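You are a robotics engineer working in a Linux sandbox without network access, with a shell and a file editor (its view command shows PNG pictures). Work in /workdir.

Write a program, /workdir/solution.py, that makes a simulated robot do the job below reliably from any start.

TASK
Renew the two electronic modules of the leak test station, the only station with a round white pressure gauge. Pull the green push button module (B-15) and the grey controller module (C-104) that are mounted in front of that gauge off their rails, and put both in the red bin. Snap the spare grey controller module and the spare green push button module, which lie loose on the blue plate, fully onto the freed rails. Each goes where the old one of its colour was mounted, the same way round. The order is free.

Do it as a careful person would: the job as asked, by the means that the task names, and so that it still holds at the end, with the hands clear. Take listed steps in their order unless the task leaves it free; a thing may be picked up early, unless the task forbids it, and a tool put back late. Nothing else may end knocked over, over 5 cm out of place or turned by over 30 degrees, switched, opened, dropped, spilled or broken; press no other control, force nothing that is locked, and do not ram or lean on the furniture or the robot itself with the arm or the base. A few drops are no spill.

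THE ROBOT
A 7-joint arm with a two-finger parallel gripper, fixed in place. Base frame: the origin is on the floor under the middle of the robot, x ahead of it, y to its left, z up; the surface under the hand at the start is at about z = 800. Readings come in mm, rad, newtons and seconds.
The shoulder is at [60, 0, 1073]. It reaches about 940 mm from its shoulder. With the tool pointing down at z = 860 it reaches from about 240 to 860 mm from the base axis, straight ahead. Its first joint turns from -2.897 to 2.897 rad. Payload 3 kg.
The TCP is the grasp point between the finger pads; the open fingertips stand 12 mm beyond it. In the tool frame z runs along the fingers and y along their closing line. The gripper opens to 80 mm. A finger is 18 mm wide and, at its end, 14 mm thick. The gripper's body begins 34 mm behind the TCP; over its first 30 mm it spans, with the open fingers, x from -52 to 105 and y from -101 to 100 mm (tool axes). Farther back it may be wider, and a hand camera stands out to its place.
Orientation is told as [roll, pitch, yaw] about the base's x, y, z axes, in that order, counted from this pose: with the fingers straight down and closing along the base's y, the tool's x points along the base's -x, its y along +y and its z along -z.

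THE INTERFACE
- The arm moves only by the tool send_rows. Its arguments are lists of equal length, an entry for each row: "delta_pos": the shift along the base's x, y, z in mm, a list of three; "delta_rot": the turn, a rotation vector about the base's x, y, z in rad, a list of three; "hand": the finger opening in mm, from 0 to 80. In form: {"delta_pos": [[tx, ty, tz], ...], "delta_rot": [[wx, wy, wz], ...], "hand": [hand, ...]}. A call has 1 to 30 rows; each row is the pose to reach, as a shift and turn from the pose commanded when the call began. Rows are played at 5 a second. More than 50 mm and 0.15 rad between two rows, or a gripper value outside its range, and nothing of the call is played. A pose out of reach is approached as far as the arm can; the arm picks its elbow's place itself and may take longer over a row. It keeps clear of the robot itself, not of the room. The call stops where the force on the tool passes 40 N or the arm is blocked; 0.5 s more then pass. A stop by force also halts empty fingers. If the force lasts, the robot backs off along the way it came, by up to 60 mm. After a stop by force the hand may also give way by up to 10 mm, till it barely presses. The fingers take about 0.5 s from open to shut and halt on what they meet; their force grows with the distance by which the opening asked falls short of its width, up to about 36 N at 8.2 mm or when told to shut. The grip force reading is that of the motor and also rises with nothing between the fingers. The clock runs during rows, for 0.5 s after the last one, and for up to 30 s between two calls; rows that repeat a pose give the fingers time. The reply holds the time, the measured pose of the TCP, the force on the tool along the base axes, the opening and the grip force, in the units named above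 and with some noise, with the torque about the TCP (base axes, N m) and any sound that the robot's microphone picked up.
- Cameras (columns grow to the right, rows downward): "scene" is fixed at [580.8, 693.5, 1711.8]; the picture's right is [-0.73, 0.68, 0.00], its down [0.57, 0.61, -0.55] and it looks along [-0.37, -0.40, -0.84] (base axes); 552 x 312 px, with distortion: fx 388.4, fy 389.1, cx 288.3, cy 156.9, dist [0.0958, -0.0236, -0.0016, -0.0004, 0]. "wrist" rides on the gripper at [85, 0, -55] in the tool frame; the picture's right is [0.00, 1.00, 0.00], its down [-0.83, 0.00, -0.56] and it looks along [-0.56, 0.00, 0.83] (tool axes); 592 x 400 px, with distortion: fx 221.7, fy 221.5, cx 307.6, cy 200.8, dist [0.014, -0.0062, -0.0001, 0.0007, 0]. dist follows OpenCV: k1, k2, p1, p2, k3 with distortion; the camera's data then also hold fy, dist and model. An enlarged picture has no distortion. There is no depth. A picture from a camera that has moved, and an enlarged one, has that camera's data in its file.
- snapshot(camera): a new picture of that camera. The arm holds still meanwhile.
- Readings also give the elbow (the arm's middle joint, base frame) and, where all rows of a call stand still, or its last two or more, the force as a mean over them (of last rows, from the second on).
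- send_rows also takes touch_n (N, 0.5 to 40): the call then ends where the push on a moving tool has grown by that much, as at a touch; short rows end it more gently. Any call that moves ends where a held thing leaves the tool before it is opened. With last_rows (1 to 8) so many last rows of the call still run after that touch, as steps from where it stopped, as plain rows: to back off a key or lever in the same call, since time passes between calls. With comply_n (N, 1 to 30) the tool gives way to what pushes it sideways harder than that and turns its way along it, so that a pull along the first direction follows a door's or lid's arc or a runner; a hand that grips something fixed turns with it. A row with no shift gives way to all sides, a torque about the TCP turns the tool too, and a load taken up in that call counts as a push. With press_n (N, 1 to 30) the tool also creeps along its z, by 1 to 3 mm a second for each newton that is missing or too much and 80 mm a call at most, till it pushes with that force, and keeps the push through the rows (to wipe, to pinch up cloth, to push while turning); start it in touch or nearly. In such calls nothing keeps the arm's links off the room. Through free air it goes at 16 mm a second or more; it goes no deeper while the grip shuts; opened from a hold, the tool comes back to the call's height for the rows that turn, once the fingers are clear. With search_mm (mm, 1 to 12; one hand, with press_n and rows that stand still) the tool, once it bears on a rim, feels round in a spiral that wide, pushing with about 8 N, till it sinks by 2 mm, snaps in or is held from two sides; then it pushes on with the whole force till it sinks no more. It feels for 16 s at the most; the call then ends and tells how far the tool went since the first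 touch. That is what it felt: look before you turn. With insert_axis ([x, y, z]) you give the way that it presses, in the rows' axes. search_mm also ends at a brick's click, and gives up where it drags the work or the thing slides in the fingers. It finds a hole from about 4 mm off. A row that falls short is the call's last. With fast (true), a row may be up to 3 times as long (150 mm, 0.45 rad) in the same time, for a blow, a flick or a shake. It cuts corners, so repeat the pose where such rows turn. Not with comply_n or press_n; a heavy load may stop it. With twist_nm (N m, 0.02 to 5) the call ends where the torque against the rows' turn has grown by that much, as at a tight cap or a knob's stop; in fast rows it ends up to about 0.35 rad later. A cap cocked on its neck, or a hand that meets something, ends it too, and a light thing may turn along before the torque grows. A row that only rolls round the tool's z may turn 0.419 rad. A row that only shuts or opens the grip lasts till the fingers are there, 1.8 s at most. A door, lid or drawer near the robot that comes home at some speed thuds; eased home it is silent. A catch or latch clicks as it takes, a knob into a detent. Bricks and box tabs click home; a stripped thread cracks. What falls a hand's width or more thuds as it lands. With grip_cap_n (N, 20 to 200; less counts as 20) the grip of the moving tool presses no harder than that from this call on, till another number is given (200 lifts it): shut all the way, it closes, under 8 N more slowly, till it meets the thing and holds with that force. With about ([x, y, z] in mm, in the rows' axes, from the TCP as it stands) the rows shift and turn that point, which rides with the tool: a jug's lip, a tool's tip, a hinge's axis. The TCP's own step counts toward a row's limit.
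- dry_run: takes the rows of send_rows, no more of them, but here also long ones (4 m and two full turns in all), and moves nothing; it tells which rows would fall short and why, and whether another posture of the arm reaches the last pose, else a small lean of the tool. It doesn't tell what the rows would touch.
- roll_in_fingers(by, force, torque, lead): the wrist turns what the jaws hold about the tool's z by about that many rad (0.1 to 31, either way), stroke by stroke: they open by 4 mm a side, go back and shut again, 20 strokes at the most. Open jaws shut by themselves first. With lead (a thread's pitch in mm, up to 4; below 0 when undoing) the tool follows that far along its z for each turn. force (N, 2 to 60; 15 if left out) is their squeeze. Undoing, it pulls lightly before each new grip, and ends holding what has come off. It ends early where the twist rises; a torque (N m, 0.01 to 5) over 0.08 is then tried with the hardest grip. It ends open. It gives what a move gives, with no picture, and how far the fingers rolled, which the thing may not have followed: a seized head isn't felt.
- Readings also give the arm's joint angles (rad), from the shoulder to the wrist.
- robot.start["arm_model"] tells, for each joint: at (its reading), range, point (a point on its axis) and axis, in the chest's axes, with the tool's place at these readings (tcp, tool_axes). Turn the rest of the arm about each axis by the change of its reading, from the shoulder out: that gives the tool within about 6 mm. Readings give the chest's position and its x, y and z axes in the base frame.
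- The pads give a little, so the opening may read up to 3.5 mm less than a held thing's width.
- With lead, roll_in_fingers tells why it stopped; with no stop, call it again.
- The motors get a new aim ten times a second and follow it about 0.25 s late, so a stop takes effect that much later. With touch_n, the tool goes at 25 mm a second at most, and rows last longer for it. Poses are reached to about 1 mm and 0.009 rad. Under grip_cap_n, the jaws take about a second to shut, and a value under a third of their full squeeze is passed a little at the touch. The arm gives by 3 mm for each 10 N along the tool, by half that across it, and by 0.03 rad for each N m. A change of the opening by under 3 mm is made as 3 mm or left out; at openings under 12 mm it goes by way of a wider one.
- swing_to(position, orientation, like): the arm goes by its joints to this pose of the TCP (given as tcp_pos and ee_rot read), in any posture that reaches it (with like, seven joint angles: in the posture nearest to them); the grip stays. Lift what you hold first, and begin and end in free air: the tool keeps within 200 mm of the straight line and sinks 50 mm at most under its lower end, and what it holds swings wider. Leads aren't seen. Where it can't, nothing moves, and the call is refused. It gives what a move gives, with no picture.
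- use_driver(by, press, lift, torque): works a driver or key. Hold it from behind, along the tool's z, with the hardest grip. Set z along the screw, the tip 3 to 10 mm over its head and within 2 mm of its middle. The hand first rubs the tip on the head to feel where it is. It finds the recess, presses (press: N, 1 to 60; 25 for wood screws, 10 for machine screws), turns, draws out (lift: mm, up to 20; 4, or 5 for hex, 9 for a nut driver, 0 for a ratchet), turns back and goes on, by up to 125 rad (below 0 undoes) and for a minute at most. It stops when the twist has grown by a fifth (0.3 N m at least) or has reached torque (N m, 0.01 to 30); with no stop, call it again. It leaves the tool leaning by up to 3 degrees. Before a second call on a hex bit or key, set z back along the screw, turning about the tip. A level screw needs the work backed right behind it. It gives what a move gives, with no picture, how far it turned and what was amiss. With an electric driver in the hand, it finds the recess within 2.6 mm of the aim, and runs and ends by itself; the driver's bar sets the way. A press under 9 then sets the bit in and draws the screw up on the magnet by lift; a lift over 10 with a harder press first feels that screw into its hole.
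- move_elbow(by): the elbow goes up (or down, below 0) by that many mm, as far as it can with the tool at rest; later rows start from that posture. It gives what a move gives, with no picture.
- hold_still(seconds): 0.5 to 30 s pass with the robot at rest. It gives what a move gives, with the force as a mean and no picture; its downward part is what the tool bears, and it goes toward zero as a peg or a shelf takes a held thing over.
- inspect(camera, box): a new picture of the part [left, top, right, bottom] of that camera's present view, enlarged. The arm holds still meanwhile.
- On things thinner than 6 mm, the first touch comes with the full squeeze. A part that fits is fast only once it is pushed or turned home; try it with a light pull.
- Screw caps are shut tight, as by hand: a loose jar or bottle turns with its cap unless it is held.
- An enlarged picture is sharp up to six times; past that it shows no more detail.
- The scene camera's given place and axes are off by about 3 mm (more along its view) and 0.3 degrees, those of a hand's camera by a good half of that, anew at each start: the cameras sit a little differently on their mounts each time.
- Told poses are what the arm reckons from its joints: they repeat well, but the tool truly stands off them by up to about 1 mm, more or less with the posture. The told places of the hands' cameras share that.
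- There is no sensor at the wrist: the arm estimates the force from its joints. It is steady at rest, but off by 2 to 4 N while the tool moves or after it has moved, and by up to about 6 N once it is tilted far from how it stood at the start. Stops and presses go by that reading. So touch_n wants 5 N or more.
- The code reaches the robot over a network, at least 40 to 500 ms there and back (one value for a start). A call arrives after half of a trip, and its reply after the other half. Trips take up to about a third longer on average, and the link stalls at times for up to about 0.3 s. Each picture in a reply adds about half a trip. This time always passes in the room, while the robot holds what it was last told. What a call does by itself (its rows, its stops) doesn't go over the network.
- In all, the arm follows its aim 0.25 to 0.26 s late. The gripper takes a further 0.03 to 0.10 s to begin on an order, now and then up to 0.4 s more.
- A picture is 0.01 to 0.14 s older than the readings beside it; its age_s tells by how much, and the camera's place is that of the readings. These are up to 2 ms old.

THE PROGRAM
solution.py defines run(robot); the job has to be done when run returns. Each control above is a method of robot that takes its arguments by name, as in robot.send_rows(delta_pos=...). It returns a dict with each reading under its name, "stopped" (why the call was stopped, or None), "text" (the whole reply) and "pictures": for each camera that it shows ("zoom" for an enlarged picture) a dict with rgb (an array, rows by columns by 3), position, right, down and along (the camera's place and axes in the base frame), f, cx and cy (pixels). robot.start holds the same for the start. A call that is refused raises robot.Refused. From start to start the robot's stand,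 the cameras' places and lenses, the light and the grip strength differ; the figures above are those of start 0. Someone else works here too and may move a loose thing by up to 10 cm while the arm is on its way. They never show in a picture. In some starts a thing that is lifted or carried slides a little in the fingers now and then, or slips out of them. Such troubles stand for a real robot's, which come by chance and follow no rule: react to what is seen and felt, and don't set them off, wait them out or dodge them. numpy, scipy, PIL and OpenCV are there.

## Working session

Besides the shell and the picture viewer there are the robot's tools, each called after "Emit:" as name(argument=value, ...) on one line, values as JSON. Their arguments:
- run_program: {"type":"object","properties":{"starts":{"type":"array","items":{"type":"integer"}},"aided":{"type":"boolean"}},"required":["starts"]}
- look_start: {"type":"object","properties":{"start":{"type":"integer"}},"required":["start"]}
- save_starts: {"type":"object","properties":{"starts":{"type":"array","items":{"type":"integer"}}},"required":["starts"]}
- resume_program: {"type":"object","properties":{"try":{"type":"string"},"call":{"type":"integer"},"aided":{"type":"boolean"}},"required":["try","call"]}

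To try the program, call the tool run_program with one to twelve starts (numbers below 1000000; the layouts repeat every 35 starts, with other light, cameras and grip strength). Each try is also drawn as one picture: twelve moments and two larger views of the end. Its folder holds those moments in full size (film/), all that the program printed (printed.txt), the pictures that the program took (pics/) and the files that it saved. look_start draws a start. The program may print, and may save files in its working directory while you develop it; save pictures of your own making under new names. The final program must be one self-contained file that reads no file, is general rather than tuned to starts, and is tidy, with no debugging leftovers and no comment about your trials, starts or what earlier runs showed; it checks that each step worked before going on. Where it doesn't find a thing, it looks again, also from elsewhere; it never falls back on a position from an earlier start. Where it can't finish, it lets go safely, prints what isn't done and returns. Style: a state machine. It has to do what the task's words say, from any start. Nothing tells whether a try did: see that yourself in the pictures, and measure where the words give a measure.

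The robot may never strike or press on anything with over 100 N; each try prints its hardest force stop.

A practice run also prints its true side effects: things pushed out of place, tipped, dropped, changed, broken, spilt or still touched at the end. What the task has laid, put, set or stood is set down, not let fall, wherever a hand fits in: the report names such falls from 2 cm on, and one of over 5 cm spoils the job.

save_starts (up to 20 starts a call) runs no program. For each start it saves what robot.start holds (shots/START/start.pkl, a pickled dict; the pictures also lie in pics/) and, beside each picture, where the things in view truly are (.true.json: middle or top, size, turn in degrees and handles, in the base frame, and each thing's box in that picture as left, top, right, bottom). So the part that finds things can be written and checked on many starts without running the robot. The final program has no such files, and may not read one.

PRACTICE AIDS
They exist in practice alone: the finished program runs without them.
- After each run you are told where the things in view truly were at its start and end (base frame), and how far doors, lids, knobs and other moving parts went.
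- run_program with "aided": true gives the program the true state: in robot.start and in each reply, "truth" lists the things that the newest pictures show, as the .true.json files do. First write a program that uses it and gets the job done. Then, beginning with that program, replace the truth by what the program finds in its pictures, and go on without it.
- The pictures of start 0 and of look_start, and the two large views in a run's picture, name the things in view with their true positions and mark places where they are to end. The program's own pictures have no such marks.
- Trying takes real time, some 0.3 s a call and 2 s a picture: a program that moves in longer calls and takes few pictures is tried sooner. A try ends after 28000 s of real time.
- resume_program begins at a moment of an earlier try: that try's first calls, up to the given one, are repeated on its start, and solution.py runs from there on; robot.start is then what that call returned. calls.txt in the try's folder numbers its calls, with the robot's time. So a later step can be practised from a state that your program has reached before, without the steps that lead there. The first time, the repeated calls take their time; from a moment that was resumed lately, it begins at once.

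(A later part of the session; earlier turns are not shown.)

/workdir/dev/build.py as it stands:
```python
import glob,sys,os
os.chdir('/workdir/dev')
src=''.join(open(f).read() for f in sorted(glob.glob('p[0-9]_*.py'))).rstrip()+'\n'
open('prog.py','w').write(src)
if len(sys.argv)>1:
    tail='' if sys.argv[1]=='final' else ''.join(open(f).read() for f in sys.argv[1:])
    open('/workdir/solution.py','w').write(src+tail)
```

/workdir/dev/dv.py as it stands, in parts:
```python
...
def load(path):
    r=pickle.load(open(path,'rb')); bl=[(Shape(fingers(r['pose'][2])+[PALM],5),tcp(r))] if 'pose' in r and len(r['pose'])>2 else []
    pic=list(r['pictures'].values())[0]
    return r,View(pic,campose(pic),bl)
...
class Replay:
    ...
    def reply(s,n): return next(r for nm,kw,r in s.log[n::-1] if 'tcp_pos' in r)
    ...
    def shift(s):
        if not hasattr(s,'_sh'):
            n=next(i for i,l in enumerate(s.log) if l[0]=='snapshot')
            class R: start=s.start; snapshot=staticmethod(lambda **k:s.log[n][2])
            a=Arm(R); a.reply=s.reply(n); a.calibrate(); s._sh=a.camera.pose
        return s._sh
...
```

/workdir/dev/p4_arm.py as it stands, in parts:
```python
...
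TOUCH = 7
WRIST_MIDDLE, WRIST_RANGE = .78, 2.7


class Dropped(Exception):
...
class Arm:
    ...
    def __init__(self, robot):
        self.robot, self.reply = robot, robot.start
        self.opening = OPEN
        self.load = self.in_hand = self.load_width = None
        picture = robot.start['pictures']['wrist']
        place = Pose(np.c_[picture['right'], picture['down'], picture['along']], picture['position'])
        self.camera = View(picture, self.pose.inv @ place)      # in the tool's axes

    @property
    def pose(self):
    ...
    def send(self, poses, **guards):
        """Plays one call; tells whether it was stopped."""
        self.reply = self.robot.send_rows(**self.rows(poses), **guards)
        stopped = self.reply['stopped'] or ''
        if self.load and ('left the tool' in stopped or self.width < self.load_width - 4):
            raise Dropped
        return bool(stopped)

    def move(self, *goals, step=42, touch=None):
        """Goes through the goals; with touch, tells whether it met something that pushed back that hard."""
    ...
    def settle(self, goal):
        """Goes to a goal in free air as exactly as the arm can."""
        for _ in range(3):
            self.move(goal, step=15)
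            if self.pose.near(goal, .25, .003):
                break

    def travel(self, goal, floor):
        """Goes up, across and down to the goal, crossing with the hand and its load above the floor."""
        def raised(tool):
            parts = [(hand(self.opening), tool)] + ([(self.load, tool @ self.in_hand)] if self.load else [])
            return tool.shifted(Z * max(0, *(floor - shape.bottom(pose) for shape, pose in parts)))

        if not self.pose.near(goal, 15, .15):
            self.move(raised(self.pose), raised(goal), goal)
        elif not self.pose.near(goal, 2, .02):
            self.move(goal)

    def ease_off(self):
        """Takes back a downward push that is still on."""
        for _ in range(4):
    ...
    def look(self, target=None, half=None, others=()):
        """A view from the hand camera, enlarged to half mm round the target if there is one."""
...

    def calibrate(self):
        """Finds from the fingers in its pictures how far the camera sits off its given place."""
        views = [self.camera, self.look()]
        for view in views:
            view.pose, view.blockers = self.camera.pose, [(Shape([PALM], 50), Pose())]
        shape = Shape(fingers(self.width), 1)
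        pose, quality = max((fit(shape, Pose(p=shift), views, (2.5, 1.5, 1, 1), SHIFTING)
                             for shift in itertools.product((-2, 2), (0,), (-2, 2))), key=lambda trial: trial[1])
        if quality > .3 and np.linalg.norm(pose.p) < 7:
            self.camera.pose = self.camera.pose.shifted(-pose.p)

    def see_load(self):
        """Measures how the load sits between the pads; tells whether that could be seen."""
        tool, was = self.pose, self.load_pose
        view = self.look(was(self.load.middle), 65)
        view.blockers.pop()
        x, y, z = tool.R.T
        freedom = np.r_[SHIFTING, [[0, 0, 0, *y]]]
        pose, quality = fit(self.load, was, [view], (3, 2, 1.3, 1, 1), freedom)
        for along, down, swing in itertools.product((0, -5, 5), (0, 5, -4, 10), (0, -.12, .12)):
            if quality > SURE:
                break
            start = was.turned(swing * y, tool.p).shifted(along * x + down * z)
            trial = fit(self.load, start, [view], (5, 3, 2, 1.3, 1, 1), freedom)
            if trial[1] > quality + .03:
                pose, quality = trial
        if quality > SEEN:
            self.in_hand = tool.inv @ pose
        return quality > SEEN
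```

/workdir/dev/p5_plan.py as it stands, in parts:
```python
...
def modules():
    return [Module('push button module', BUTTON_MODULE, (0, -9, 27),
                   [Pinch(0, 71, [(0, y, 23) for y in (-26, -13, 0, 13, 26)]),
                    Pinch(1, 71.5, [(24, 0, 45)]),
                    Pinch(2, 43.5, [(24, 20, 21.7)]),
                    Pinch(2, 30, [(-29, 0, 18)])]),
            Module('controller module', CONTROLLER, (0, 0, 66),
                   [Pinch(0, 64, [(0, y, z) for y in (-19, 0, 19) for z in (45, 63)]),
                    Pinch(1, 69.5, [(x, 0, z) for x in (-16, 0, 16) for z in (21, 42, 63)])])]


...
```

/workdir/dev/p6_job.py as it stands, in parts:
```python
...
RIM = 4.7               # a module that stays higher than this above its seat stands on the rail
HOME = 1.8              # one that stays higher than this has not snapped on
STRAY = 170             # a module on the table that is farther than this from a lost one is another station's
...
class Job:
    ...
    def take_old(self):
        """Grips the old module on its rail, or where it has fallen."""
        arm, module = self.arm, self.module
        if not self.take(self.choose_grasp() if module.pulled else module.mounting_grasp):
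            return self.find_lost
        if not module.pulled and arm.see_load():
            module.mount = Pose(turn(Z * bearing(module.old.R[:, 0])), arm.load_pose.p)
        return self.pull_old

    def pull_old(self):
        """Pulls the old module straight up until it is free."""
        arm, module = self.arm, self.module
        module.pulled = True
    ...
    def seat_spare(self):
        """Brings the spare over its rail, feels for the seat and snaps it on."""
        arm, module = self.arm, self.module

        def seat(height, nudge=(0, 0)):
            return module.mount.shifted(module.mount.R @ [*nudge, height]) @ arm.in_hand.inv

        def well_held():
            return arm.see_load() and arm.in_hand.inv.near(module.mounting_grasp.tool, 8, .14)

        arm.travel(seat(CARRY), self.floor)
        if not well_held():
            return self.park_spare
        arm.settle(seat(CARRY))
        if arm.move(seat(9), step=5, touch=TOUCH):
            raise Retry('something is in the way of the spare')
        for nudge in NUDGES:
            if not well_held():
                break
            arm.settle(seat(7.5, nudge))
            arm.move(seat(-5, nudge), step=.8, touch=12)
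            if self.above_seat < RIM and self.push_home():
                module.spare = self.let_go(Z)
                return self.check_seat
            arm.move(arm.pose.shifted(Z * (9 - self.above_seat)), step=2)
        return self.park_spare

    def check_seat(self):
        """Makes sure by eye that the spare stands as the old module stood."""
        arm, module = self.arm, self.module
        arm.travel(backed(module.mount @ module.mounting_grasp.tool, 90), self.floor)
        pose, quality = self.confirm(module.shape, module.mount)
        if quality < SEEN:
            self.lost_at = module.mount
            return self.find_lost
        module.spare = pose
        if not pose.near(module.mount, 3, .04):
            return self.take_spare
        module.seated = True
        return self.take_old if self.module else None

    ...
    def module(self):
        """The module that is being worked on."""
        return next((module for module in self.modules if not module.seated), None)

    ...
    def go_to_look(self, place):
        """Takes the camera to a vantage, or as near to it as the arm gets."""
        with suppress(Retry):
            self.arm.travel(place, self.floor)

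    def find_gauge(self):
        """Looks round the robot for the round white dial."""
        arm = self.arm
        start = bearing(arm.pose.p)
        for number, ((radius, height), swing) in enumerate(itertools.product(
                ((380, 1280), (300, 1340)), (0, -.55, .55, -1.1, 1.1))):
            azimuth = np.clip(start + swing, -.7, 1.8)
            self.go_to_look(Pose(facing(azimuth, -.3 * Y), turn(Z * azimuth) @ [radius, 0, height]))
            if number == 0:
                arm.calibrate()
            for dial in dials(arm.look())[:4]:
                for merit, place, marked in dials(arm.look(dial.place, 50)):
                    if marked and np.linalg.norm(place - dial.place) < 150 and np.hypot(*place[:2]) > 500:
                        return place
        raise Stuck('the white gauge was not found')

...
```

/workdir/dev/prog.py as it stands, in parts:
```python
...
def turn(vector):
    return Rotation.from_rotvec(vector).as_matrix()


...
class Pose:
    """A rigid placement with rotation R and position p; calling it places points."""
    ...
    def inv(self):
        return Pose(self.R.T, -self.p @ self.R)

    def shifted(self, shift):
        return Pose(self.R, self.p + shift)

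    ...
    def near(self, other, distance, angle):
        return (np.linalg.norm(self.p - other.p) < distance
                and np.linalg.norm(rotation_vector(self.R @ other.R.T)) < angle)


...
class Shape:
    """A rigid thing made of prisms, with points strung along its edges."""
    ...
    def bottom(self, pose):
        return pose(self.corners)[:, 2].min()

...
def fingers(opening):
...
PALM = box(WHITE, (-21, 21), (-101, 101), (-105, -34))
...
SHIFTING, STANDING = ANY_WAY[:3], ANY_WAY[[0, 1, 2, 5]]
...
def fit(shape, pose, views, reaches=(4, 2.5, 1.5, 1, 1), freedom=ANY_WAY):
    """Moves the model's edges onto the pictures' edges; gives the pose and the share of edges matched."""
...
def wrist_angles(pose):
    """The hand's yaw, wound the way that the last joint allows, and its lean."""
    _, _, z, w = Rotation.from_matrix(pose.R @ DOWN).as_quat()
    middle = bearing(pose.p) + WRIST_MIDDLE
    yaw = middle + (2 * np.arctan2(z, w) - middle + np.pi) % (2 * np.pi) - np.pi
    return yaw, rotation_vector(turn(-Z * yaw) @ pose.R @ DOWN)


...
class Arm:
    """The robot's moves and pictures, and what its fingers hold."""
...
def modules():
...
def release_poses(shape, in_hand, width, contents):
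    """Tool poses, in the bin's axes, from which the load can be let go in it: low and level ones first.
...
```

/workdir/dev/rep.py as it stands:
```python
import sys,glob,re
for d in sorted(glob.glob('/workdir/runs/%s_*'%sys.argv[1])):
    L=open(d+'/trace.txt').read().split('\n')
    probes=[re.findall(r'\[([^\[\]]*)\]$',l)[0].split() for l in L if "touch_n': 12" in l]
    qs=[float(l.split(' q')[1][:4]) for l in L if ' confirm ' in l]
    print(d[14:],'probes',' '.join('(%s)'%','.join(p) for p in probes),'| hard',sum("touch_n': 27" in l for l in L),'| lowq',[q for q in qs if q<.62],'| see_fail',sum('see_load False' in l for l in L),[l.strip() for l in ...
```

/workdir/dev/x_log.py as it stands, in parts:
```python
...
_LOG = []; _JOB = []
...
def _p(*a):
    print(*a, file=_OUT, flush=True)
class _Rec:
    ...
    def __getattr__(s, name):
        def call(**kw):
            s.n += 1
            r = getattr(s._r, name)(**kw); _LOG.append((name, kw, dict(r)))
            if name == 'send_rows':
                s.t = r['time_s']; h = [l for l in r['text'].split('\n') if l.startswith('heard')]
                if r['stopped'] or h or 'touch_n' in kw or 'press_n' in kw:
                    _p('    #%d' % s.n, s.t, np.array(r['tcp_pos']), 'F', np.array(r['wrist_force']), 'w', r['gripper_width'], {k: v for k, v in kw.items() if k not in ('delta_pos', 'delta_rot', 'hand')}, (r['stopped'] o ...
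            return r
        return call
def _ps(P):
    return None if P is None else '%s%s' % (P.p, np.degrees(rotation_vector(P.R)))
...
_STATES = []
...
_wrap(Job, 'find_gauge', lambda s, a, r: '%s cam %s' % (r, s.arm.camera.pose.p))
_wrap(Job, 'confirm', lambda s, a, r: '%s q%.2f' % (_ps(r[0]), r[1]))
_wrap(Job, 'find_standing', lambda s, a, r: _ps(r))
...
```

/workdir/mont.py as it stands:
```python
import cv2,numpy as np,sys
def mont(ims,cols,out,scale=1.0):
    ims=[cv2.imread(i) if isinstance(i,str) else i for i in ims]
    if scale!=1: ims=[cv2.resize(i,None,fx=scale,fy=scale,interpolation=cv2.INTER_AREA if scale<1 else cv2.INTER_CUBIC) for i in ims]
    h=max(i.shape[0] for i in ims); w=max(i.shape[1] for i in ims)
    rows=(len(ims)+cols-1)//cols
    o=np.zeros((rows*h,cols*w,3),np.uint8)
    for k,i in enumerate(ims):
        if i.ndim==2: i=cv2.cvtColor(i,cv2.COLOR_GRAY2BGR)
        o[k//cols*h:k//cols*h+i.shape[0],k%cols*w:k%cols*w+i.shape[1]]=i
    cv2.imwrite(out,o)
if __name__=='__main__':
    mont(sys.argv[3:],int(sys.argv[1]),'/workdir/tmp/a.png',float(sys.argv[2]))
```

```bash
cd /workdir/dev && cat > t12.py <<'E'
from dv import *
out=[]
for k in range(40):
    st=pickle.load(open('/workdir/shots/%d/start.pkl'%k,'rb'))
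    class R: start=st
    a=Arm(R); v=a.camera; v.blockers=[(Shape([PALM],50),Pose())]
    shape=Shape(fingers(a.width),1); t=time.time()
    old=max((fit(shape,Pose(p=s),[v],(2.5,1.5,1,1),SHIFTING) for s in itertools.product((-2,2),(0,),(-2,2))),key=lambda t:t[1])
    tr=sorted((fit(shape,Pose(p=s),[v],(3,2,1.3,1,1),SHIFTING) for s in itertools.product((-4,0,4),(-3,0,3),(-4,0,4))),key=lambda t:-t[1])
    other=next((q for p,q in tr if np.linalg.norm(p.p-tr[0][0].p)>1.5),0)
    n=sum(np.linalg.norm(p.p-tr[0][0].p)<.7 for p,q in tr)
    out.append('%d %s q%.2f/%.2f n%d%s'%(k,tr[0][0].p.round(1),tr[0][1],other,n,' OLD-DIFF' if np.linalg.norm(old[0].p-tr[0][0].p)>1 else ''))
for i in range(0,40,3): print(' | '.join(out[i:i+3]))
print(time.time()-t)
E
python3 t12.py
```

```text
0 [-0.4 -0.1 -0.8] q0.59/0.40 n7 | 1 [ 3.3  0.5 -2.3] q0.60/0.43 n5 | 2 [ 0.2 -0.9 -0.9] q0.63/0.40 n8
3 [-0.3 -0.6  1.5] q0.64/0.40 n7 | 4 [ 2.6  1.  -3.7] q0.59/0.43 n4 | 5 [-1.6  1.6  1. ] q0.61/0.42 n9
6 [-2.1  0.4  1.7] q0.62/0.38 n5 | 7 [ 1.1 -0.4 -0.3] q0.57/0.40 n8 | 8 [ 1.  -0.9 -1.2] q0.55/0.37 n6
9 [-1.2 -1.4  1.1] q0.61/0.40 n8 | 10 [-0.1 -2.1  1.2] q0.65/0.45 n8 | 11 [-1.4 -0.5 -0.9] q0.59/0.40 n9
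12 [-1.9 -0.2 -0.2] q0.61/0.40 n8 | 13 [-0.8 -0.   0.4] q0.64/0.42 n9 | 14 [ 1.6 -0.7  0.7] q0.63/0.42 n5
15 [-1.5 -3.8  3. ] q0.64/0.42 n5 OLD-DIFF | 16 [ 1.5  0.  -0.5] q0.59/0.40 n6 | 17 [0.1 0.7 1.9] q0.62/0.42 n6
18 [-2.4  1.   2.8] q0.61/0.40 n7 | 19 [0.1 0.7 0.6] q0.58/0.39 n8 | 20 [-0.2  0.6  0.3] q0.61/0.41 n12
21 [ 0.7  0.8 -0.9] q0.60/0.37 n9 | 22 [-1.8 -1.9 -2.6] q0.60/0.42 n8 | 23 [ 0.4  0.9 -1.6] q0.62/0.42 n6
24 [-0.1  0.5  0.9] q0.58/0.39 n11 | 25 [-0.4  0.6  0.1] q0.61/0.41 n11 | 26 [-0.6  0.3 -1. ] q0.62/0.44 n7
27 [ 0.8 -0.1 -2.1] q0.61/0.44 n8 | 28 [-1.   1.1  1.7] q0.62/0.43 n9 | 29 [ 0.9  0.7 -0.8] q0.62/0.43 n7
30 [-1.6  0.2 -2.1] q0.61/0.43 n6 | 31 [ 1.5 -1.7  0.9] q0.58/0.40 n7 | 32 [ 0.9  0.7 -1. ] q0.61/0.39 n9
33 [-1.4 -2.   0.5] q0.60/0.42 n6 | 34 [-0.4  0.1  1.5] q0.63/0.42 n7 | 35 [ 1.4 -1.6 -0.7] q0.61/0.43 n9
36 [-0.6  0.5  0.4] q0.58/0.41 n8 | 37 [-0.7  1.2  3.9] q0.64/0.37 n9 | 38 [ 1.9 -0.6  0. ] q0.62/0.42 n7
39 [-0.4 -1.2  1.5] q0.59/0.44 n8
1.4988641738891602
```

```bash
cd /workdir/dev && python3 - <<'E'
s=open('p4_arm.py').read()
a=s.index("    def calibrate(self"); b=s.index("    def see_load(")
s=s[:a]+'''    def calibrate(self):
        """Finds from the fingers in its picture how far the camera sits off its given place."""
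        view = self.look()
        view.pose, view.blockers = self.camera.pose, [(Shape([PALM], 50), Pose())]
        shape = Shape(fingers(self.width), 1)
        pose, quality = max((fit(shape, Pose(p=shift), [view], (3, 2, 1.3, 1, 1), SHIFTING)
                             for shift in itertools.product((-4, 0, 4), (-3, 0, 3), (-4, 0, 4))),
                            key=lambda trial: trial[1])
        if quality > .48:
            self.camera.pose, self.calibrated = self.camera.pose.shifted(-pose.p), True

'''+s[b:]
s=s.replace("""      # in the tool's axes
""","""      # in the tool's axes
        self.calibrated = self.heard_snap = False
""")
s=s.replace("""        elif not self.pose.near(goal, 2, .02):
            self.move(goal)
""","""        elif not self.pose.near(goal, 2, .02):
            self.move(goal)
        if abs(self.reply['joint angles'][2]) > ELBOW_ASIDE:
            self.reply = self.robot.move_elbow(by=200)
""")
s=s.replace("""        stopped = self.reply['stopped'] or ''
""","""        self.heard_snap |= 'snap' in self.reply['text']
        stopped = self.reply['stopped'] or ''
""")
s=s.replace("WRIST_MIDDLE, WRIST_RANGE = .78, 2.7\n","WRIST_MIDDLE, WRIST_RANGE = .78, 2.7\nELBOW_ASIDE = .45                   # past this angle of the third joint the elbow is brought back up\n")
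open('p4_arm.py','w').write(s)
s=open('p6_job.py').read()
s=s.replace("""            self.arm.travel(place, self.floor)

    def find_gauge""","""            self.arm.travel(place, self.floor)
        if not self.arm.calibrated:
            self.arm.calibrate()

    def find_gauge""")
s=s.replace("""        for number, ((radius, height), swing) in enumerate(itertools.product(
                ((380, 1280), (300, 1340)), (0, -.55, .55, -1.1, 1.1))):
""","""        for (radius, height), swing in itertools.product(((380, 1280), (300, 1340)), (0, -.55, .55, -1.1, 1.1)):
""").replace("""            if number == 0:
                arm.calibrate()
""","")
s=s.replace("""            arm.see_load()
            if self.above_seat < HOME:
                arm.move(arm.pose.shifted(Z * 4), step=.4, touch=6)
                if self.above_seat < HOME:
                    return True
""","""            arm.see_load()
            allowance = HOME if arm.heard_snap else HOME / 2
            if self.above_seat < allowance:
                arm.move(arm.pose.shifted(Z * 4), step=.4, touch=6)
                if self.above_seat < allowance:
                    return True
""")
s=s.replace("""            arm.settle(seat(7.5, nudge))
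""","""            arm.heard_snap = False
            arm.settle(seat(7.5, nudge))
""")
s=s.replace("HOME = 1.8 ","HOME = 1.6 ")
s=s.replace("if not pose.near(module.mount, 3, .04):","if not pose.near(module.mount, 3, .04) or pose.p[2] > module.mount.p[2] + HOME:")
open('p6_job.py','w').write(s)
s=open('p5_plan.py').read()
s=s.replace("(0, -9, 27)","(0, -10, 28)")
open('p5_plan.py','w').write(s)
s=open('x_log.py').read()
s=s.replace("""            return r
        return call""","""            if name == 'move_elbow': _p('    #%d elbow' % s.n, np.array(_LOG[-2][2].get('joint angles', 0)), np.array(r['joint angles']))
            return r
        return call""")
s=s.replace("lambda s, a, r: '%s q%.2f' % (_ps(r[0]), r[1]))","lambda s, a, r: '%s q%.2f' % (_ps(r[0]), r[1]) + (' seat %s' % s.module.mount.inv(r[0].p) if _STATES[-1] == 'check_seat' else ''))")
open('x_log.py','w').write(s)
s=open('rep.py').read()
s=s.replace("'| hard'","'| seen',[l.split('seat ')[1].split(']')[0]+']' for l in L if ' seat [' in l],'| elb',sum('elbow' in l for l in L),'| hard'")
open('rep.py','w').write(s)
s=open('dv.py').read()
s=s.replace("a=Arm(R); a.reply=s.reply(n); a.calibrate()","a=Arm(R); a.reply=s.reply(n); a.calibrate()")
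open('dv.py','w').write(s)
E
python3 build.py x_log.py; grep -h "heard" ../runs/018*/trace.txt | grep -o "heard[^]]*" | sort | uniq -c; python3 - <<'E'
import pickle,glob,collections
c=collections.Counter()
for f in glob.glob('/workdir/runs/01[78]*/log.pkl'):
    for nm,kw,r in pickle.load(open(f,'rb')):
        if nm=='send_rows':
            for l in r['text'].split('\n'):
                if 'snap' in l: c[l]+=1
print(c)
E
```

```text
     10 heard: pop'
      7 heard: snap'
Counter({'heard: snap': 13})
```

Emit:
run_program(starts=[13,15,17])

```text
start 13: the program ran to its end; ended at 322 s after 137 calls; force stops 0; side effects: none; picture: runs/020_start13/film.png
truly, at the start (base frame, mm): leak test button rail middle [344.0, 639.0, 878.0], turned -45.0 degrees; push button module middle [342.0, 636.0, 901.0], turned -45.0 degrees; reject bin middle [357.0, 244.0, 862.0], turned -135.0 degrees; controller module middle [259.0, 684.0, 917.0], turned -45.0 degrees; spare run switch middle [128.0, 503.0, 887.0], turned to 0.0 degrees (shut 0.0, open 70.0)
truly, at the end (base frame, mm): leak test button rail middle [344.0, 639.0, 878.0], turned -45.0 degrees; push button module middle [311.0, 256.0, 829.0], turned -133.0 degrees; reject bin middle [357.0, 244.0, 862.0], turned -135.0 degrees; leak test controller rail middle [263.0, 688.0, 878.0], turned -45.0 degrees; controller module middle [406.0, 238.0, 845.0], turned 38.0 degrees; spare run switch middle [269.0, 674.0, 963.0], turned to 0.0 degrees (shut 0.0, open 70.0); leak test stop button middle [305.0, 261.0, 848.0], slid to -0.0 (shut 0.0, open 3.0); leak test start button middle [321.0, 278.0, 848.0], slid to -0.0 (shut 0.0, open 3.0); spare stop button middle [336.0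, 630.0, 919.0], slid to -0.0 (shut 0.0, open 3.0); gauging data plug middle [443.0, 502.0, 917.0], turned -45.0 degrees; spare start button middle [319.0, 647.0, 919.0], slid to -0.0 (shut 0.0, open 3.0); gauging data cable middle [383.0, 460.0, 855.0]; leak test data plug middle [198.0, 690.0, 917.0], turned -45.0 degrees; leak test run switch middle [418.0, 246.0, 891.0], turned to 70.0 degrees (shut 0.0, open 70.0)
truly, parts that move: spare run switch turns from 0 (shut) to 70 (open) degrees: 0 at the start, 0 to 0 on the way, 0 at the end; leak test run switch turns from 0 (shut) to 70 (open) degrees: 70 at the start, 70 to 70 on the way, 70 at the end; leak test stop button slides from 0 (shut) to 3 (open) mm: -0 at the start, -0 to -0 on the way, -0 at the end; leak test start button slides from 0 (shut) to 3 (open) mm: -0 at the start, -0 to -0 on the way, -0 at the end; pressure knob turns from 0 (shut) to 270 (open) degrees: 225 at the start, 225 to 225 on the way, 225 at the end; gauging run switch turns from 0 (shut) to 70 (open) degrees: 70 at the start, 70 to 70 on the way, 70 at the end; test ram slides from 0 (shut) to 36 (open) mm: -0 at the start, -0 to -0 on the way, -0 at the end; spare start button slides from 0 (shut) to 3 (open) mm: -0 at the start, -0 to -0 on the way, -0 at the end
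Both modules are renewed.
fist filoth taol puol biol chbi tasp sesp chse taol puol biol chbi tasp sesp chse fi

start 15: the program ran to its end; ended at 273 s after 137 calls; force stops 0; side effects: none; picture: runs/020_start15/film.png
truly, at the start (base frame, mm): leak test button rail middle [380.0, 603.0, 878.0], turned -45.0 degrees; push button module middle [377.0, 601.0, 901.0], turned -45.0 degrees; reject bin middle [392.0, 209.0, 862.0], turned -135.0 degrees; leak test controller rail middle [299.0, 653.0, 878.0], turned -45.0 degrees; controller module middle [295.0, 649.0, 917.0], turned -45.0 degrees; gauging run switch middle [549.0, 449.0, 963.0], turned to 70.0 degrees (shut 0.0, open 70.0); gauging stop button middle [601.0, 397.0, 920.0], slid to -0.0 (shut 0.0, open 3.0); gauging data plug middle [478.0, 467.0, 917.0], turned -45.0 degrees; gauging start button middle [585.0, 414.0, 920.0], slid to -0.0 (shut 0.0, open 3.0)
truly, at the end (base frame, mm): push button module middle [342.0, 226.0, 829.0], turned -133.0 degrees; reject bin middle [392.0, 209.0, 862.0], turned -135.0 degrees; leak test controller rail middle [299.0, 653.0, 878.0], turned -45.0 degrees; controller module middle [423.0, 163.0, 845.0], turned -135.0 degrees; spare run switch middle [304.0, 638.0, 963.0], turned to 0.0 degrees (shut 0.0, open 70.0); leak test stop button middle [336.0, 232.0, 848.0], slid to -0.0 (shut 0.0, open 3.0); leak test start button middle [352.0, 249.0, 848.0], slid to -0.0 (shut 0.0, open 3.0); spare stop button middle [371.0, 595.0, 919.0], slid to -0.0 (shut 0.0, open 3.0); gauging data plug middle [478.0, 467.0, 917.0], turned -45.0 degrees; spare start button middle [355.0, 611.0, 919.0], slid to -0.0 (shut 0.0, open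 3.0); gauging data cable middle [418.0, 425.0, 855.0]; leak test data plug middle [233.0, 655.0, 917.0], turned -45.0 degrees; leak test run switch middle [412.0, 153.0, 891.0], turned to 70.0 degrees (shut 0.0, open 70.0)
truly, parts that move: gauging run switch turns from 0 (shut) to 70 (open) degrees: 70 at the start, 70 to 70 on the way, 70 at the end; gauging stop button slides from 0 (shut) to 3 (open) mm: -0 at the start, -0 to -0 on the way, -0 at the end; gauging start button slides from 0 (shut) to 3 (open) mm: -0 at the start, -0 to -0 on the way, -0 at the end; leak test run switch turns from 0 (shut) to 70 (open) degrees: 70 at the start, 70 to 70 on the way, 70 at the end; leak test start button slides from 0 (shut) to 3 (open) mm: -0 at the start, -0 to -0 on the way, -0 at the end; leak test stop button slides from 0 (shut) to 3 (open) mm: -0 at the start, -0 to -0 on the way, -0 at the end; pressure knob turns from 0 (shut) to 270 (open) degrees: 225 at the start, 225 to 225 on the way, 225 at the end; spare run switch turns from 0 (shut) to 70 (open) degrees: 0 at the start, 0 to 0 on the way, 0 at the end
Both modules are renewed.
fist filoth taol puol biol chbi tasp sesp chse taol puol biol chbi tasp sesp chse fi

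start 17: the program ran to its end; ended at 326 s after 138 calls; force stops 0; side effects: none; picture: runs/020_start17/film.png
truly, at the start (base frame, mm): push button module middle [342.0, 636.0, 901.0], turned -45.0 degrees; reject bin middle [357.0, 244.0, 862.0], turned -135.0 degrees; controller module middle [259.0, 684.0, 917.0], turned -45.0 degrees; spare run switch middle [128.0, 503.0, 887.0], turned to 0.0 degrees (shut 0.0, open 70.0); controller module middle [118.0, 514.0, 841.0], turned -45.0 degrees; spare start button middle [196.0, 427.0, 843.0], slid to -0.0 (shut 0.0, open 3.0); spare stop button middle [213.0, 411.0, 843.0], slid to -0.0 (shut 0.0, open 3.0)
truly, at the end (base frame, mm): push button module middle [305.0, 264.0, 829.0], turned -133.0 degrees; reject bin middle [357.0, 244.0, 862.0], turned -135.0 degrees; leak test controller rail middle [263.0, 688.0, 878.0], turned -45.0 degrees; controller module middle [379.0, 226.0, 845.0], turned 45.0 degrees; spare run switch middle [269.0, 673.0, 963.0], turned to 0.0 degrees (shut 0.0, open 70.0); leak test stop button middle [299.0, 270.0, 848.0], slid to -0.0 (shut 0.0, open 3.0); leak test start button middle [315.0, 287.0, 848.0], slid to -0.0 (shut 0.0, open 3.0); leak test run switch middle [391.0, 236.0, 891.0], turned to 70.0 degrees (shut 0.0, open 70.0); spare stop button middle [335.0, 630.0, 919.0], slid to -0.0 (shut 0.0, open 3.0); gauging data plug middle [443.0, 502.0, 917.0], turned -45.0 degrees; spare start button middle [319.0, 647.0, 919.0], slid to -0.0 (shut 0.0, open 3.0); leak test data plug middle [198.0, 690.0, 917.0], turned -45.0 degrees; gauging data cable middle [383.0, 460.0, 855.0]
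truly, parts that move: spare run switch turns from 0 (shut) to 70 (open) degrees: 0 at the start, 0 to 0 on the way, 0 at the end; spare start button slides from 0 (shut) to 3 (open) mm: -0 at the start, -0 to -0 on the way, -0 at the end; spare stop button slides from 0 (shut) to 3 (open) mm: -0 at the start, -0 to -0 on the way, -0 at the end; leak test run switch turns from 0 (shut) to 70 (open) degrees: 70 at the start, 70 to 70 on the way, 70 at the end; leak test stop button slides from 0 (shut) to 3 (open) mm: -0 at the start, -0 to -0 on the way, -0 at the end; leak test start button slides from 0 (shut) to 3 (open) mm: -0 at the start, -0 to -0 on the way, -0 at the end; pressure knob turns from 0 (shut) to 270 (open) degrees: 225 at the start, 225 to 225 on the way, 225 at the end; gauging run switch turns from 0 (shut) to 70 (open) degrees: 70 at the start, 70 to 70 on the way, 70 at the end
Both modules are renewed.
fist filoth taol puol biol chbi tasp sesp chse taol puol biol chbi tasp sesp chse fi
```

```bash
cd /workdir; cp solution.py tmp/sol_020.py; python3 dev/rep.py 020; grep -h "elbow\|choose_rel" runs/020_start1[37]/trace.txt | cut -c1-150; python3 - <<'E'
import pickle,numpy as np
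np.set_printoptions(suppress=True,precision=2,linewidth=200)
L=pickle.load(open('/workdir/runs/020_start13/log.pkl','rb'))
for n,(nm,kw,r) in enumerate(L):
    if nm=='dry_run': print(n,r['text'][:200].replace('\n',' / '))
E
```

```text
020_start13 probes (0.2,0.2,3.3) (0.3,0.6,3.8) | seen ['[ 0.3  0.2 -0.6]', '[ 0.5  0.6 -0.3]'] | elb 3 | hard 0 | lowq [] | see_fail 0 []
020_start15 probes (-0.5,0.1,3.7) (-0.4,0.7,3.3) | seen ['[-0.4  0.2 -0.2]', '[-0.3  0.  -0.3]'] | elb 0 | hard 0 | lowq [] | see_fail 0 []
020_start17 probes (0.2,0.5,3.3) (-0.,-0.1,3.3) | seen ['[-0.  -0.1 -0.4]', '[-0.2 -0.2  0.1]'] | elb 4 | hard 0 | lowq [] | see_fail 0 []
  #31 choose_release [-26.7  39.4  47.8][ 6.3 18.9  0. ] 2s
    #33 elbow [ 1.2 -0.3 -0.5  2.5 -0.   1.2  0. ] [ 1.2 -0.3 -0.5  2.5 -0.   1.2  0. ]
    #36 elbow 0 [ 1.2 -0.3 -0.5  2.5 -0.   1.2  0. ]
  #89 choose_release [ 11.4 -22.   79.8][-29.4  29.4 175.1] 20s
    #91 elbow [ 1.3 -0.7 -0.6  2.8 -1.   0.8 -2.5] [ 1.  -0.6 -0.4  2.8 -0.8  0.7 -2.6]
    #7 elbow [ 2.2  0.3 -1.1  1.5  0.2  1.5 -0.1] [ 1.9  0.2 -0.7  1.5  0.1  1.5  0. ]
    #10 elbow 0 [ 1.9  0.2 -0.7  1.5  0.1  1.5  0. ]
    #22 elbow [ 1.7  0.6 -0.7  1.5  0.4  1.1 -1.4] [ 1.6  0.6 -0.6  1.5  0.3  1.1 -1.4]
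  #35 choose_release [-27.   47.5  48.6][ 6.3 18.9  0. ] 2s
    #37 elbow [ 1.6 -0.4 -0.8  2.5 -0.2  1.2  0.2] [ 1.  -0.3 -0.2  2.5  0.1  1.2 -0. ]
  #90 choose_release [ -1.1 -16.5  75.6][ -9.9  19.8 178.6] 9s
31 every row is in reach
47 every row is in reach
89 every row is in reach
105 every row is in reach
```

```bash
cd /workdir/dev && cat > t13.py <<'E'
from dv import *
import cProfile,pstats
B,C=modules()
g=B.mounting_grasp; t=time.time(); r=next(release_poses(B.shape,g.in_hand,71,[])); print(r.p,time.time()-t)
for by in (39,47,31):
  cont=[(B.shape,Pose(turn(Z*-1.53),(-23,by,4)))]
  g=C.mounting_grasp; t=time.time()
  for r in itertools.islice(release_poses(C.shape,g.in_hand,64,cont),2):
    y,l=wrist_angles(r); print(by,r.p.round(0),np.degrees([y,*l]).round(0),C.shape.bottom(r@g.in_hand),time.time()-t)
E
python3 t13.py
```

```text
[-26.34528952  47.44842984  48.99311491] 2.255706787109375
39 [  3. -43.  77.] [  0. -19.   6.   0.] 3.9999999999999947 17.032310962677002
39 [ -6. -43.  77.] [  0. -19.   6.   0.] 3.9999999999999947 17.99841594696045
47 [  3. -35.  77.] [  0. -19.   6.   0.] 3.9999999999999947 15.589505672454834
47 [ -6. -35.  77.] [  0. -19.   6.   0.] 3.9999999999999947 16.49276041984558
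31 [  9. -38.  84.] [  0. -13.   0.   0.] 14.000000000000007 25.20187211036682
31 [  3. -38.  87.] [  0. -13.   6.   0.] 13.999999999999991 25.782517910003662
```

```bash
cd /workdir/dev && cat > x_drop.py <<'E'

# ---- development only: lets the module slip out somewhere along a carry
DROP_IN = {'pull_old', 'bin_old', 'seat_spare'}
_orig_getattr = _Rec.__getattr__
def _dropping(s, name):
    call = _orig_getattr(s, name)
    if name != 'send_rows':
        return call
    def send(**kw):
        job = _JOB[0]; arm = job.arm
        if not hasattr(s, 'rng'):
            s.rng = np.random.default_rng(int(abs(s.start['tcp_pos'][0]) * 10) + SEED); s.todo = {}
        if arm.load and _STATES[-1] in DROP_IN and 'touch_n' not in kw:
            key = job.module.name[0] + 'os'[job.module.binned]
            left = s.todo.setdefault(key, s.rng.uniform(20, 400 if job.module.binned else 520) if key in WHICH else np.inf)
            d = np.r_[[np.zeros(3)], kw['delta_pos']]
            way = np.cumsum(np.linalg.norm(np.diff(d, axis=0), axis=1))
            s.todo[key] -= way[-1]
            if left < way[-1]:
                s.todo[key] = np.inf
                k = min(int(np.searchsorted(way, left)), len(way) - 1)
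                rows = {n: kw[n][:k + 1] + [kw[n][k]] * 3 for n in ('delta_pos', 'delta_rot')}
                r = dict(call(**rows, hand=kw['hand'][:k] + [80.] * 3 + kw['hand'][:1]))
                r['stopped'] = 'the held thing left the tool'
                _p('  DROP', key, job.bench.inv(r['tcp_pos']) + [681, 154, 876])
                return r
        return call(**kw)
    return send
_Rec.__getattr__ = _dropping
E
cat > x_all.py <<'E'
SEED = 0; WHICH = ('po', 'ps', 'co', 'cs')
E
python3 build.py x_log.py x_drop.py x_all.py
```

```text
(no output)
```

Emit:
run_program(starts=[2,0,1,6], aided=true)

```text
start 2: the program ran to its end; ended at 107 s after 40 calls; force stops 0; side effects: none; picture: runs/021_start2/film.png
truly, at the start (base frame, mm): push button module middle [692.0, 108.0, 901.0], turned -90.0 degrees; reject bin middle [425.0, -180.0, 862.0], turned 180.0 degrees; leak test controller rail middle [673.0, 200.0, 878.0], turned -90.0 degrees; controller module middle [667.0, 200.0, 917.0], turned -90.0 degrees; spare run switch middle [446.0, 165.0, 887.0], turned to 0.0 degrees (shut 0.0, open 70.0); controller module middle [447.0, 180.0, 841.0], turned -90.0 degrees; spare start button middle [441.0, 63.0, 843.0], slid to -0.0 (shut 0.0, open 3.0); spare stop button middle [441.0, 40.0, 843.0], slid to -0.0 (shut 0.0, open 3.0); leak test data plug middle [628.0, 248.0, 917.0], turned -90.0 degrees; leak test run switch middle [666.0, 185.0, 963.0], turned to 70.0 degrees (shut 0.0, open 70.0); push button module middle [450.0, 40.0, 825.0], turned -90.0 degrees; leak test data cable middle [589.0, 234.0, 847.0]; leak test start button middle [683.0, 131.0, 920.0], slid to -0.0 (shut 0.0, open 3.0); leak test stop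 button middle [683.0, 108.0, 920.0], slid to -0.0 (shut 0.0, open 3.0)
truly, at the end (base frame, mm): leak test button rail middle [695.0, 108.0, 878.0], turned -90.0 degrees; push button module middle [398.0, -431.0, 825.0], turned -90.0 degrees; reject bin middle [425.0, -180.0, 862.0], turned 180.0 degrees; leak test controller rail middle [673.0, 200.0, 878.0], turned -90.0 degrees; controller module middle [667.0, 200.0, 917.0], turned -90.0 degrees; spare run switch middle [446.0, 165.0, 887.0], turned to 0.0 degrees (shut 0.0, open 70.0); spare start button middle [441.0, 63.0, 843.0], slid to -0.0 (shut 0.0, open 3.0); spare stop button middle [441.0, 40.0, 843.0], slid to -0.0 (shut 0.0, open 3.0); leak test run switch middle [666.0, 185.0, 963.0], turned to 70.0 degrees (shut 0.0, open 70.0); controller module middle [447.0, 180.0, 841.0], turned -90.0 degrees; push button module middle [450.0, 40.0, 825.0], turned -90.0 degrees; gauging data plug middle [668.0, -58.0, 917.0], turned -90.0 degrees; leak test data plug middle [628.0, 248.0, 917.0], turned -90.0 degrees; gauging data cable middle [596.0, -45.0, 855.0]
truly, parts that move: spare run switch turns from 0 (shut) to 70 (open) degrees: 0 at the start, 0 to 0 on the way, 0 at the end; spare start button slides from 0 (shut) to 3 (open) mm: -0 at the start, -0 to -0 on the way, -0 at the end; spare stop button slides from 0 (shut) to 3 (open) mm: -0 at the start, -0 to -0 on the way, -0 at the end; leak test run switch turns from 0 (shut) to 70 (open) degrees: 70 at the start, 70 to 70 on the way, 70 at the end; leak test start button slides from 0 (shut) to 3 (open) mm: -0 at the start, -0 to -0 on the way, -0 at the end; leak test stop button slides from 0 (shut) to 3 (open) mm: -0 at the start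, -0 to -0 on the way, -0 at the end; pressure knob turns from 0 (shut) to 270 (open) degrees: 225 at the start, 225 to 225 on the way, 225 at the end; gauging run switch turns from 0 (shut) to 70 (open) degrees: 70 at the start, 70 to 70 on the way, 70 at the end
Giving up: 'function' object has no attribute 'setdefault'.
Not done: the old push button module is not in the bin.
Not done: the spare push button module is not on its rail.
Not done: the old controller module is not in the bin.
Not done: the spare controller module is not on its rail.
fist filoth taol puol fi

start 0: the program ran to its end; ended at 104 s after 39 calls; force stops 0; side effects: none; picture: runs/021_start0/film.png
truly, at the start (base frame, mm): push button module middle [342.0, 565.0, 901.0], turned -45.0 degrees; reject bin middle [357.0, 173.0, 862.0], turned -135.0 degrees; controller module middle [259.0, 614.0, 917.0], turned -45.0 degrees; leak test run switch middle [269.0, 602.0, 963.0], turned to 70.0 degrees (shut 0.0, open 70.0); spare run switch middle [128.0, 432.0, 887.0], turned to 0.0 degrees (shut 0.0, open 70.0); leak test stop button middle [336.0, 559.0, 920.0], slid to -0.0 (shut 0.0, open 3.0); leak test start button middle [319.0, 576.0, 920.0], slid to -0.0 (shut 0.0, open 3.0); leak test data plug middle [198.0, 620.0, 917.0], turned -45.0 degrees; spare start button middle [196.0, 356.0, 843.0], slid to -0.0 (shut 0.0, open 3.0); spare stop button middle [213.0, 340.0, 843.0], slid to -0.0 (shut 0.0, open 3.0); controller module middle [118.0, 443.0, 841.0], turned -45.0 degrees; gauging data plug middle [443.0, 432.0, 917.0], turned -45.0 degrees; push button module middle [219.0, 346.0, 825.0], turned -45.0 degrees; gauging data cable middle [383.0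, 389.0, 855.0]; leak test data cable middle [180.0, 582.0, 847.0]; gauging run switch middle [514.0, 414.0, 963.0], turned to 70.0 degrees (shut 0.0, open 70.0)
truly, at the end (base frame, mm): leak test button rail middle [344.0, 568.0, 878.0], turned -45.0 degrees; push button module middle [570.0, -80.0, 825.0], turned -45.0 degrees; reject bin middle [357.0, 173.0, 862.0], turned -135.0 degrees; controller module middle [259.0, 614.0, 917.0], turned -45.0 degrees; spare run switch middle [128.0, 432.0, 887.0], turned to 0.0 degrees (shut 0.0, open 70.0); spare start button middle [196.0, 356.0, 843.0], slid to -0.0 (shut 0.0, open 3.0); spare stop button middle [213.0, 340.0, 843.0], slid to -0.0 (shut 0.0, open 3.0); leak test run switch middle [269.0, 602.0, 963.0], turned to 70.0 degrees (shut 0.0, open 70.0); controller module middle [118.0, 443.0, 841.0], turned -45.0 degrees; push button module middle [219.0, 346.0, 825.0], turned -45.0 degrees; gauging data plug middle [443.0, 432.0, 917.0], turned -45.0 degrees; leak test data plug middle [198.0, 620.0, 917.0], turned -45.0 degrees; gauging data cable middle [383.0, 389.0, 855.0]
truly, parts that move: leak test run switch turns from 0 (shut) to 70 (open) degrees: 70 at the start, 70 to 70 on the way, 70 at the end; spare run switch turns from 0 (shut) to 70 (open) degrees: 0 at the start, 0 to 0 on the way, 0 at the end; leak test stop button slides from 0 (shut) to 3 (open) mm: -0 at the start, -0 to -0 on the way, -0 at the end; leak test start button slides from 0 (shut) to 3 (open) mm: -0 at the start, -0 to -0 on the way, -0 at the end; spare start button slides from 0 (shut) to 3 (open) mm: -0 at the start, -0 to -0 on the way, -0 at the end; spare stop button slides from 0 (shut) to 3 (open) mm: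 -0 at the start, -0 to -0 on the way, -0 at the end; gauging run switch turns from 0 (shut) to 70 (open) degrees: 70 at the start, 70 to 70 on the way, 70 at the end; pressure knob turns from 0 (shut) to 270 (open) degrees: 225 at the start, 225 to 225 on the way, 225 at the end
Giving up: 'function' object has no attribute 'setdefault'.
Not done: the old push button module is not in the bin.
Not done: the spare push button module is not on its rail.
Not done: the old controller module is not in the bin.
Not done: the spare controller module is not on its rail.
fist filoth taol puol fi

start 1: the program ran to its end; ended at 103 s after 37 calls; force stops 0; side effects: none; picture: runs/021_start1/film.png
truly, at the start (base frame, mm): leak test button rail middle [450.0, 603.0, 878.0], turned -45.0 degrees; push button module middle [448.0, 601.0, 901.0], turned -45.0 degrees; reject bin middle [463.0, 209.0, 862.0], turned -135.0 degrees; controller module middle [365.0, 649.0, 917.0], turned -45.0 degrees; spare run switch middle [234.0, 467.0, 887.0], turned to 0.0 degrees (shut 0.0, open 70.0); leak test run switch middle [375.0, 637.0, 963.0], turned to 70.0 degrees (shut 0.0, open 70.0); leak test data plug middle [304.0, 655.0, 917.0], turned -45.0 degrees; controller module middle [224.0, 479.0, 841.0], turned -45.0 degrees; leak test start button middle [426.0, 611.0, 920.0], slid to -0.0 (shut 0.0, open 3.0); leak test stop button middle [442.0, 595.0, 920.0], slid to -0.0 (shut 0.0, open 3.0); spare start button middle [303.0, 392.0, 843.0], slid to -0.0 (shut 0.0, open 3.0); spare stop button middle [319.0, 375.0, 843.0], slid to -0.0 (shut 0.0, open 3.0); leak test data cable middle [286.0, 617.0, 847.0]; push button module middle [325.0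, 381.0, 825.0], turned -45.0 degrees
truly, at the end (base frame, mm): leak test button rail middle [450.0, 603.0, 878.0], turned -45.0 degrees; push button module middle [595.0, 40.0, 825.0], turned -45.0 degrees; reject bin middle [463.0, 209.0, 862.0], turned -135.0 degrees; leak test controller rail middle [369.0, 653.0, 878.0], turned -45.0 degrees; controller module middle [365.0, 649.0, 917.0], turned -45.0 degrees; spare run switch middle [234.0, 467.0, 887.0], turned to 0.0 degrees (shut 0.0, open 70.0); spare start button middle [303.0, 392.0, 843.0], slid to -0.0 (shut 0.0, open 3.0); spare stop button middle [319.0, 375.0, 843.0], slid to -0.0 (shut 0.0, open 3.0); leak test run switch middle [375.0, 637.0, 963.0], turned to 70.0 degrees (shut 0.0, open 70.0); controller module middle [224.0, 479.0, 841.0], turned -45.0 degrees; push button module middle [325.0, 381.0, 825.0], turned -45.0 degrees; gauging data plug middle [549.0, 467.0, 917.0], turned -45.0 degrees; gauging data cable middle [489.0, 425.0, 855.0]
truly, parts that move: spare run switch turns from 0 (shut) to 70 (open) degrees: 0 at the start, 0 to 0 on the way, 0 at the end; leak test run switch turns from 0 (shut) to 70 (open) degrees: 70 at the start, 70 to 70 on the way, 70 at the end; leak test start button slides from 0 (shut) to 3 (open) mm: -0 at the start, -0 to -0 on the way, -0 at the end; leak test stop button slides from 0 (shut) to 3 (open) mm: -0 at the start, -0 to -0 on the way, -0 at the end; spare start button slides from 0 (shut) to 3 (open) mm: -0 at the start, -0 to -0 on the way, -0 at the end; spare stop button slides from 0 (shut) to 3 (open) mm: -0 at the start, -0 to -0 on the way, -0 at the end; pressure knob turns from 0 (shut) to 270 (open) degrees: 225 at the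 start, 225 to 225 on the way, 225 at the end; gauging run switch turns from 0 (shut) to 70 (open) degrees: 70 at the start, 70 to 70 on the way, 70 at the end
Giving up: 'function' object has no attribute 'setdefault'.
Not done: the old push button module is not in the bin.
Not done: the spare push button module is not on its rail.
Not done: the old controller module is not in the bin.
Not done: the spare controller module is not on its rail.
fist filoth taol puol fi

start 6: the program ran to its end; ended at 112 s after 40 calls; force stops 0; side effects: none; picture: runs/021_start6/film.png
truly, at the start (base frame, mm): leak test button rail middle [695.0, 108.0, 878.0], turned -90.0 degrees; push button module middle [692.0, 108.0, 901.0], turned -90.0 degrees; reject bin middle [425.0, -180.0, 862.0], turned 180.0 degrees; controller module middle [667.0, 200.0, 917.0], turned -90.0 degrees; spare run switch middle [446.0, 165.0, 887.0], turned to 0.0 degrees (shut 0.0, open 70.0); controller module middle [447.0, 180.0, 841.0], turned -90.0 degrees; leak test data plug middle [628.0, 248.0, 917.0], turned -90.0 degrees; leak test run switch middle [666.0, 185.0, 963.0], turned to 70.0 degrees (shut 0.0, open 70.0); spare start button middle [441.0, 63.0, 843.0], slid to -0.0 (shut 0.0, open 3.0); leak test data cable middle [589.0, 234.0, 847.0]; spare stop button middle [441.0, 40.0, 843.0], slid to -0.0 (shut 0.0, open 3.0)
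truly, at the end (base frame, mm): leak test button rail middle [695.0, 108.0, 878.0], turned -90.0 degrees; push button module middle [401.0, -426.0, 825.0], turned -90.0 degrees; reject bin middle [425.0, -180.0, 862.0], turned 180.0 degrees; leak test controller rail middle [673.0, 200.0, 878.0], turned -90.0 degrees; controller module middle [667.0, 200.0, 917.0], turned -90.0 degrees; spare run switch middle [446.0, 165.0, 887.0], turned to 0.0 degrees (shut 0.0, open 70.0); spare start button middle [441.0, 63.0, 843.0], slid to -0.0 (shut 0.0, open 3.0); spare stop button middle [441.0, 40.0, 843.0], slid to -0.0 (shut 0.0, open 3.0); leak test run switch middle [666.0, 185.0, 963.0], turned to 70.0 degrees (shut 0.0, open 70.0); controller module middle [447.0, 180.0, 841.0], turned -90.0 degrees; push button module middle [450.0, 40.0, 825.0], turned -90.0 degrees; gauging data plug middle [668.0, -58.0, 917.0], turned -90.0 degrees; leak test data plug middle [628.0, 248.0, 917.0], turned -90.0 degrees; gauging data cable middle [596.0, -45.0, 855.0]
truly, parts that move: spare run switch turns from 0 (shut) to 70 (open) degrees: 0 at the start, 0 to 0 on the way, 0 at the end; leak test run switch turns from 0 (shut) to 70 (open) degrees: 70 at the start, 70 to 70 on the way, 70 at the end; spare start button slides from 0 (shut) to 3 (open) mm: -0 at the start, -0 to -0 on the way, -0 at the end; spare stop button slides from 0 (shut) to 3 (open) mm: -0 at the start, -0 to -0 on the way, -0 at the end; leak test start button slides from 0 (shut) to 3 (open) mm: -0 at the start, -0 to -0 on the way, -0 at the end; leak test stop button slides from 0 (shut) to 3 (open) mm: -0 at the start, -0 to -0 on the way, -0 at the end; pressure knob turns from 0 (shut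) to 270 (open) degrees: 225 at the start, 225 to 225 on the way, 225 at the end; gauging run switch turns from 0 (shut) to 70 (open) degrees: 70 at the start, 70 to 70 on the way, 70 at the end
Giving up: 'function' object has no attribute 'setdefault'.
Not done: the old push button module is not in the bin.
Not done: the spare push button module is not on its rail.
Not done: the old controller module is not in the bin.
Not done: the spare controller module is not on its rail.
fist filoth taol puol fi
```

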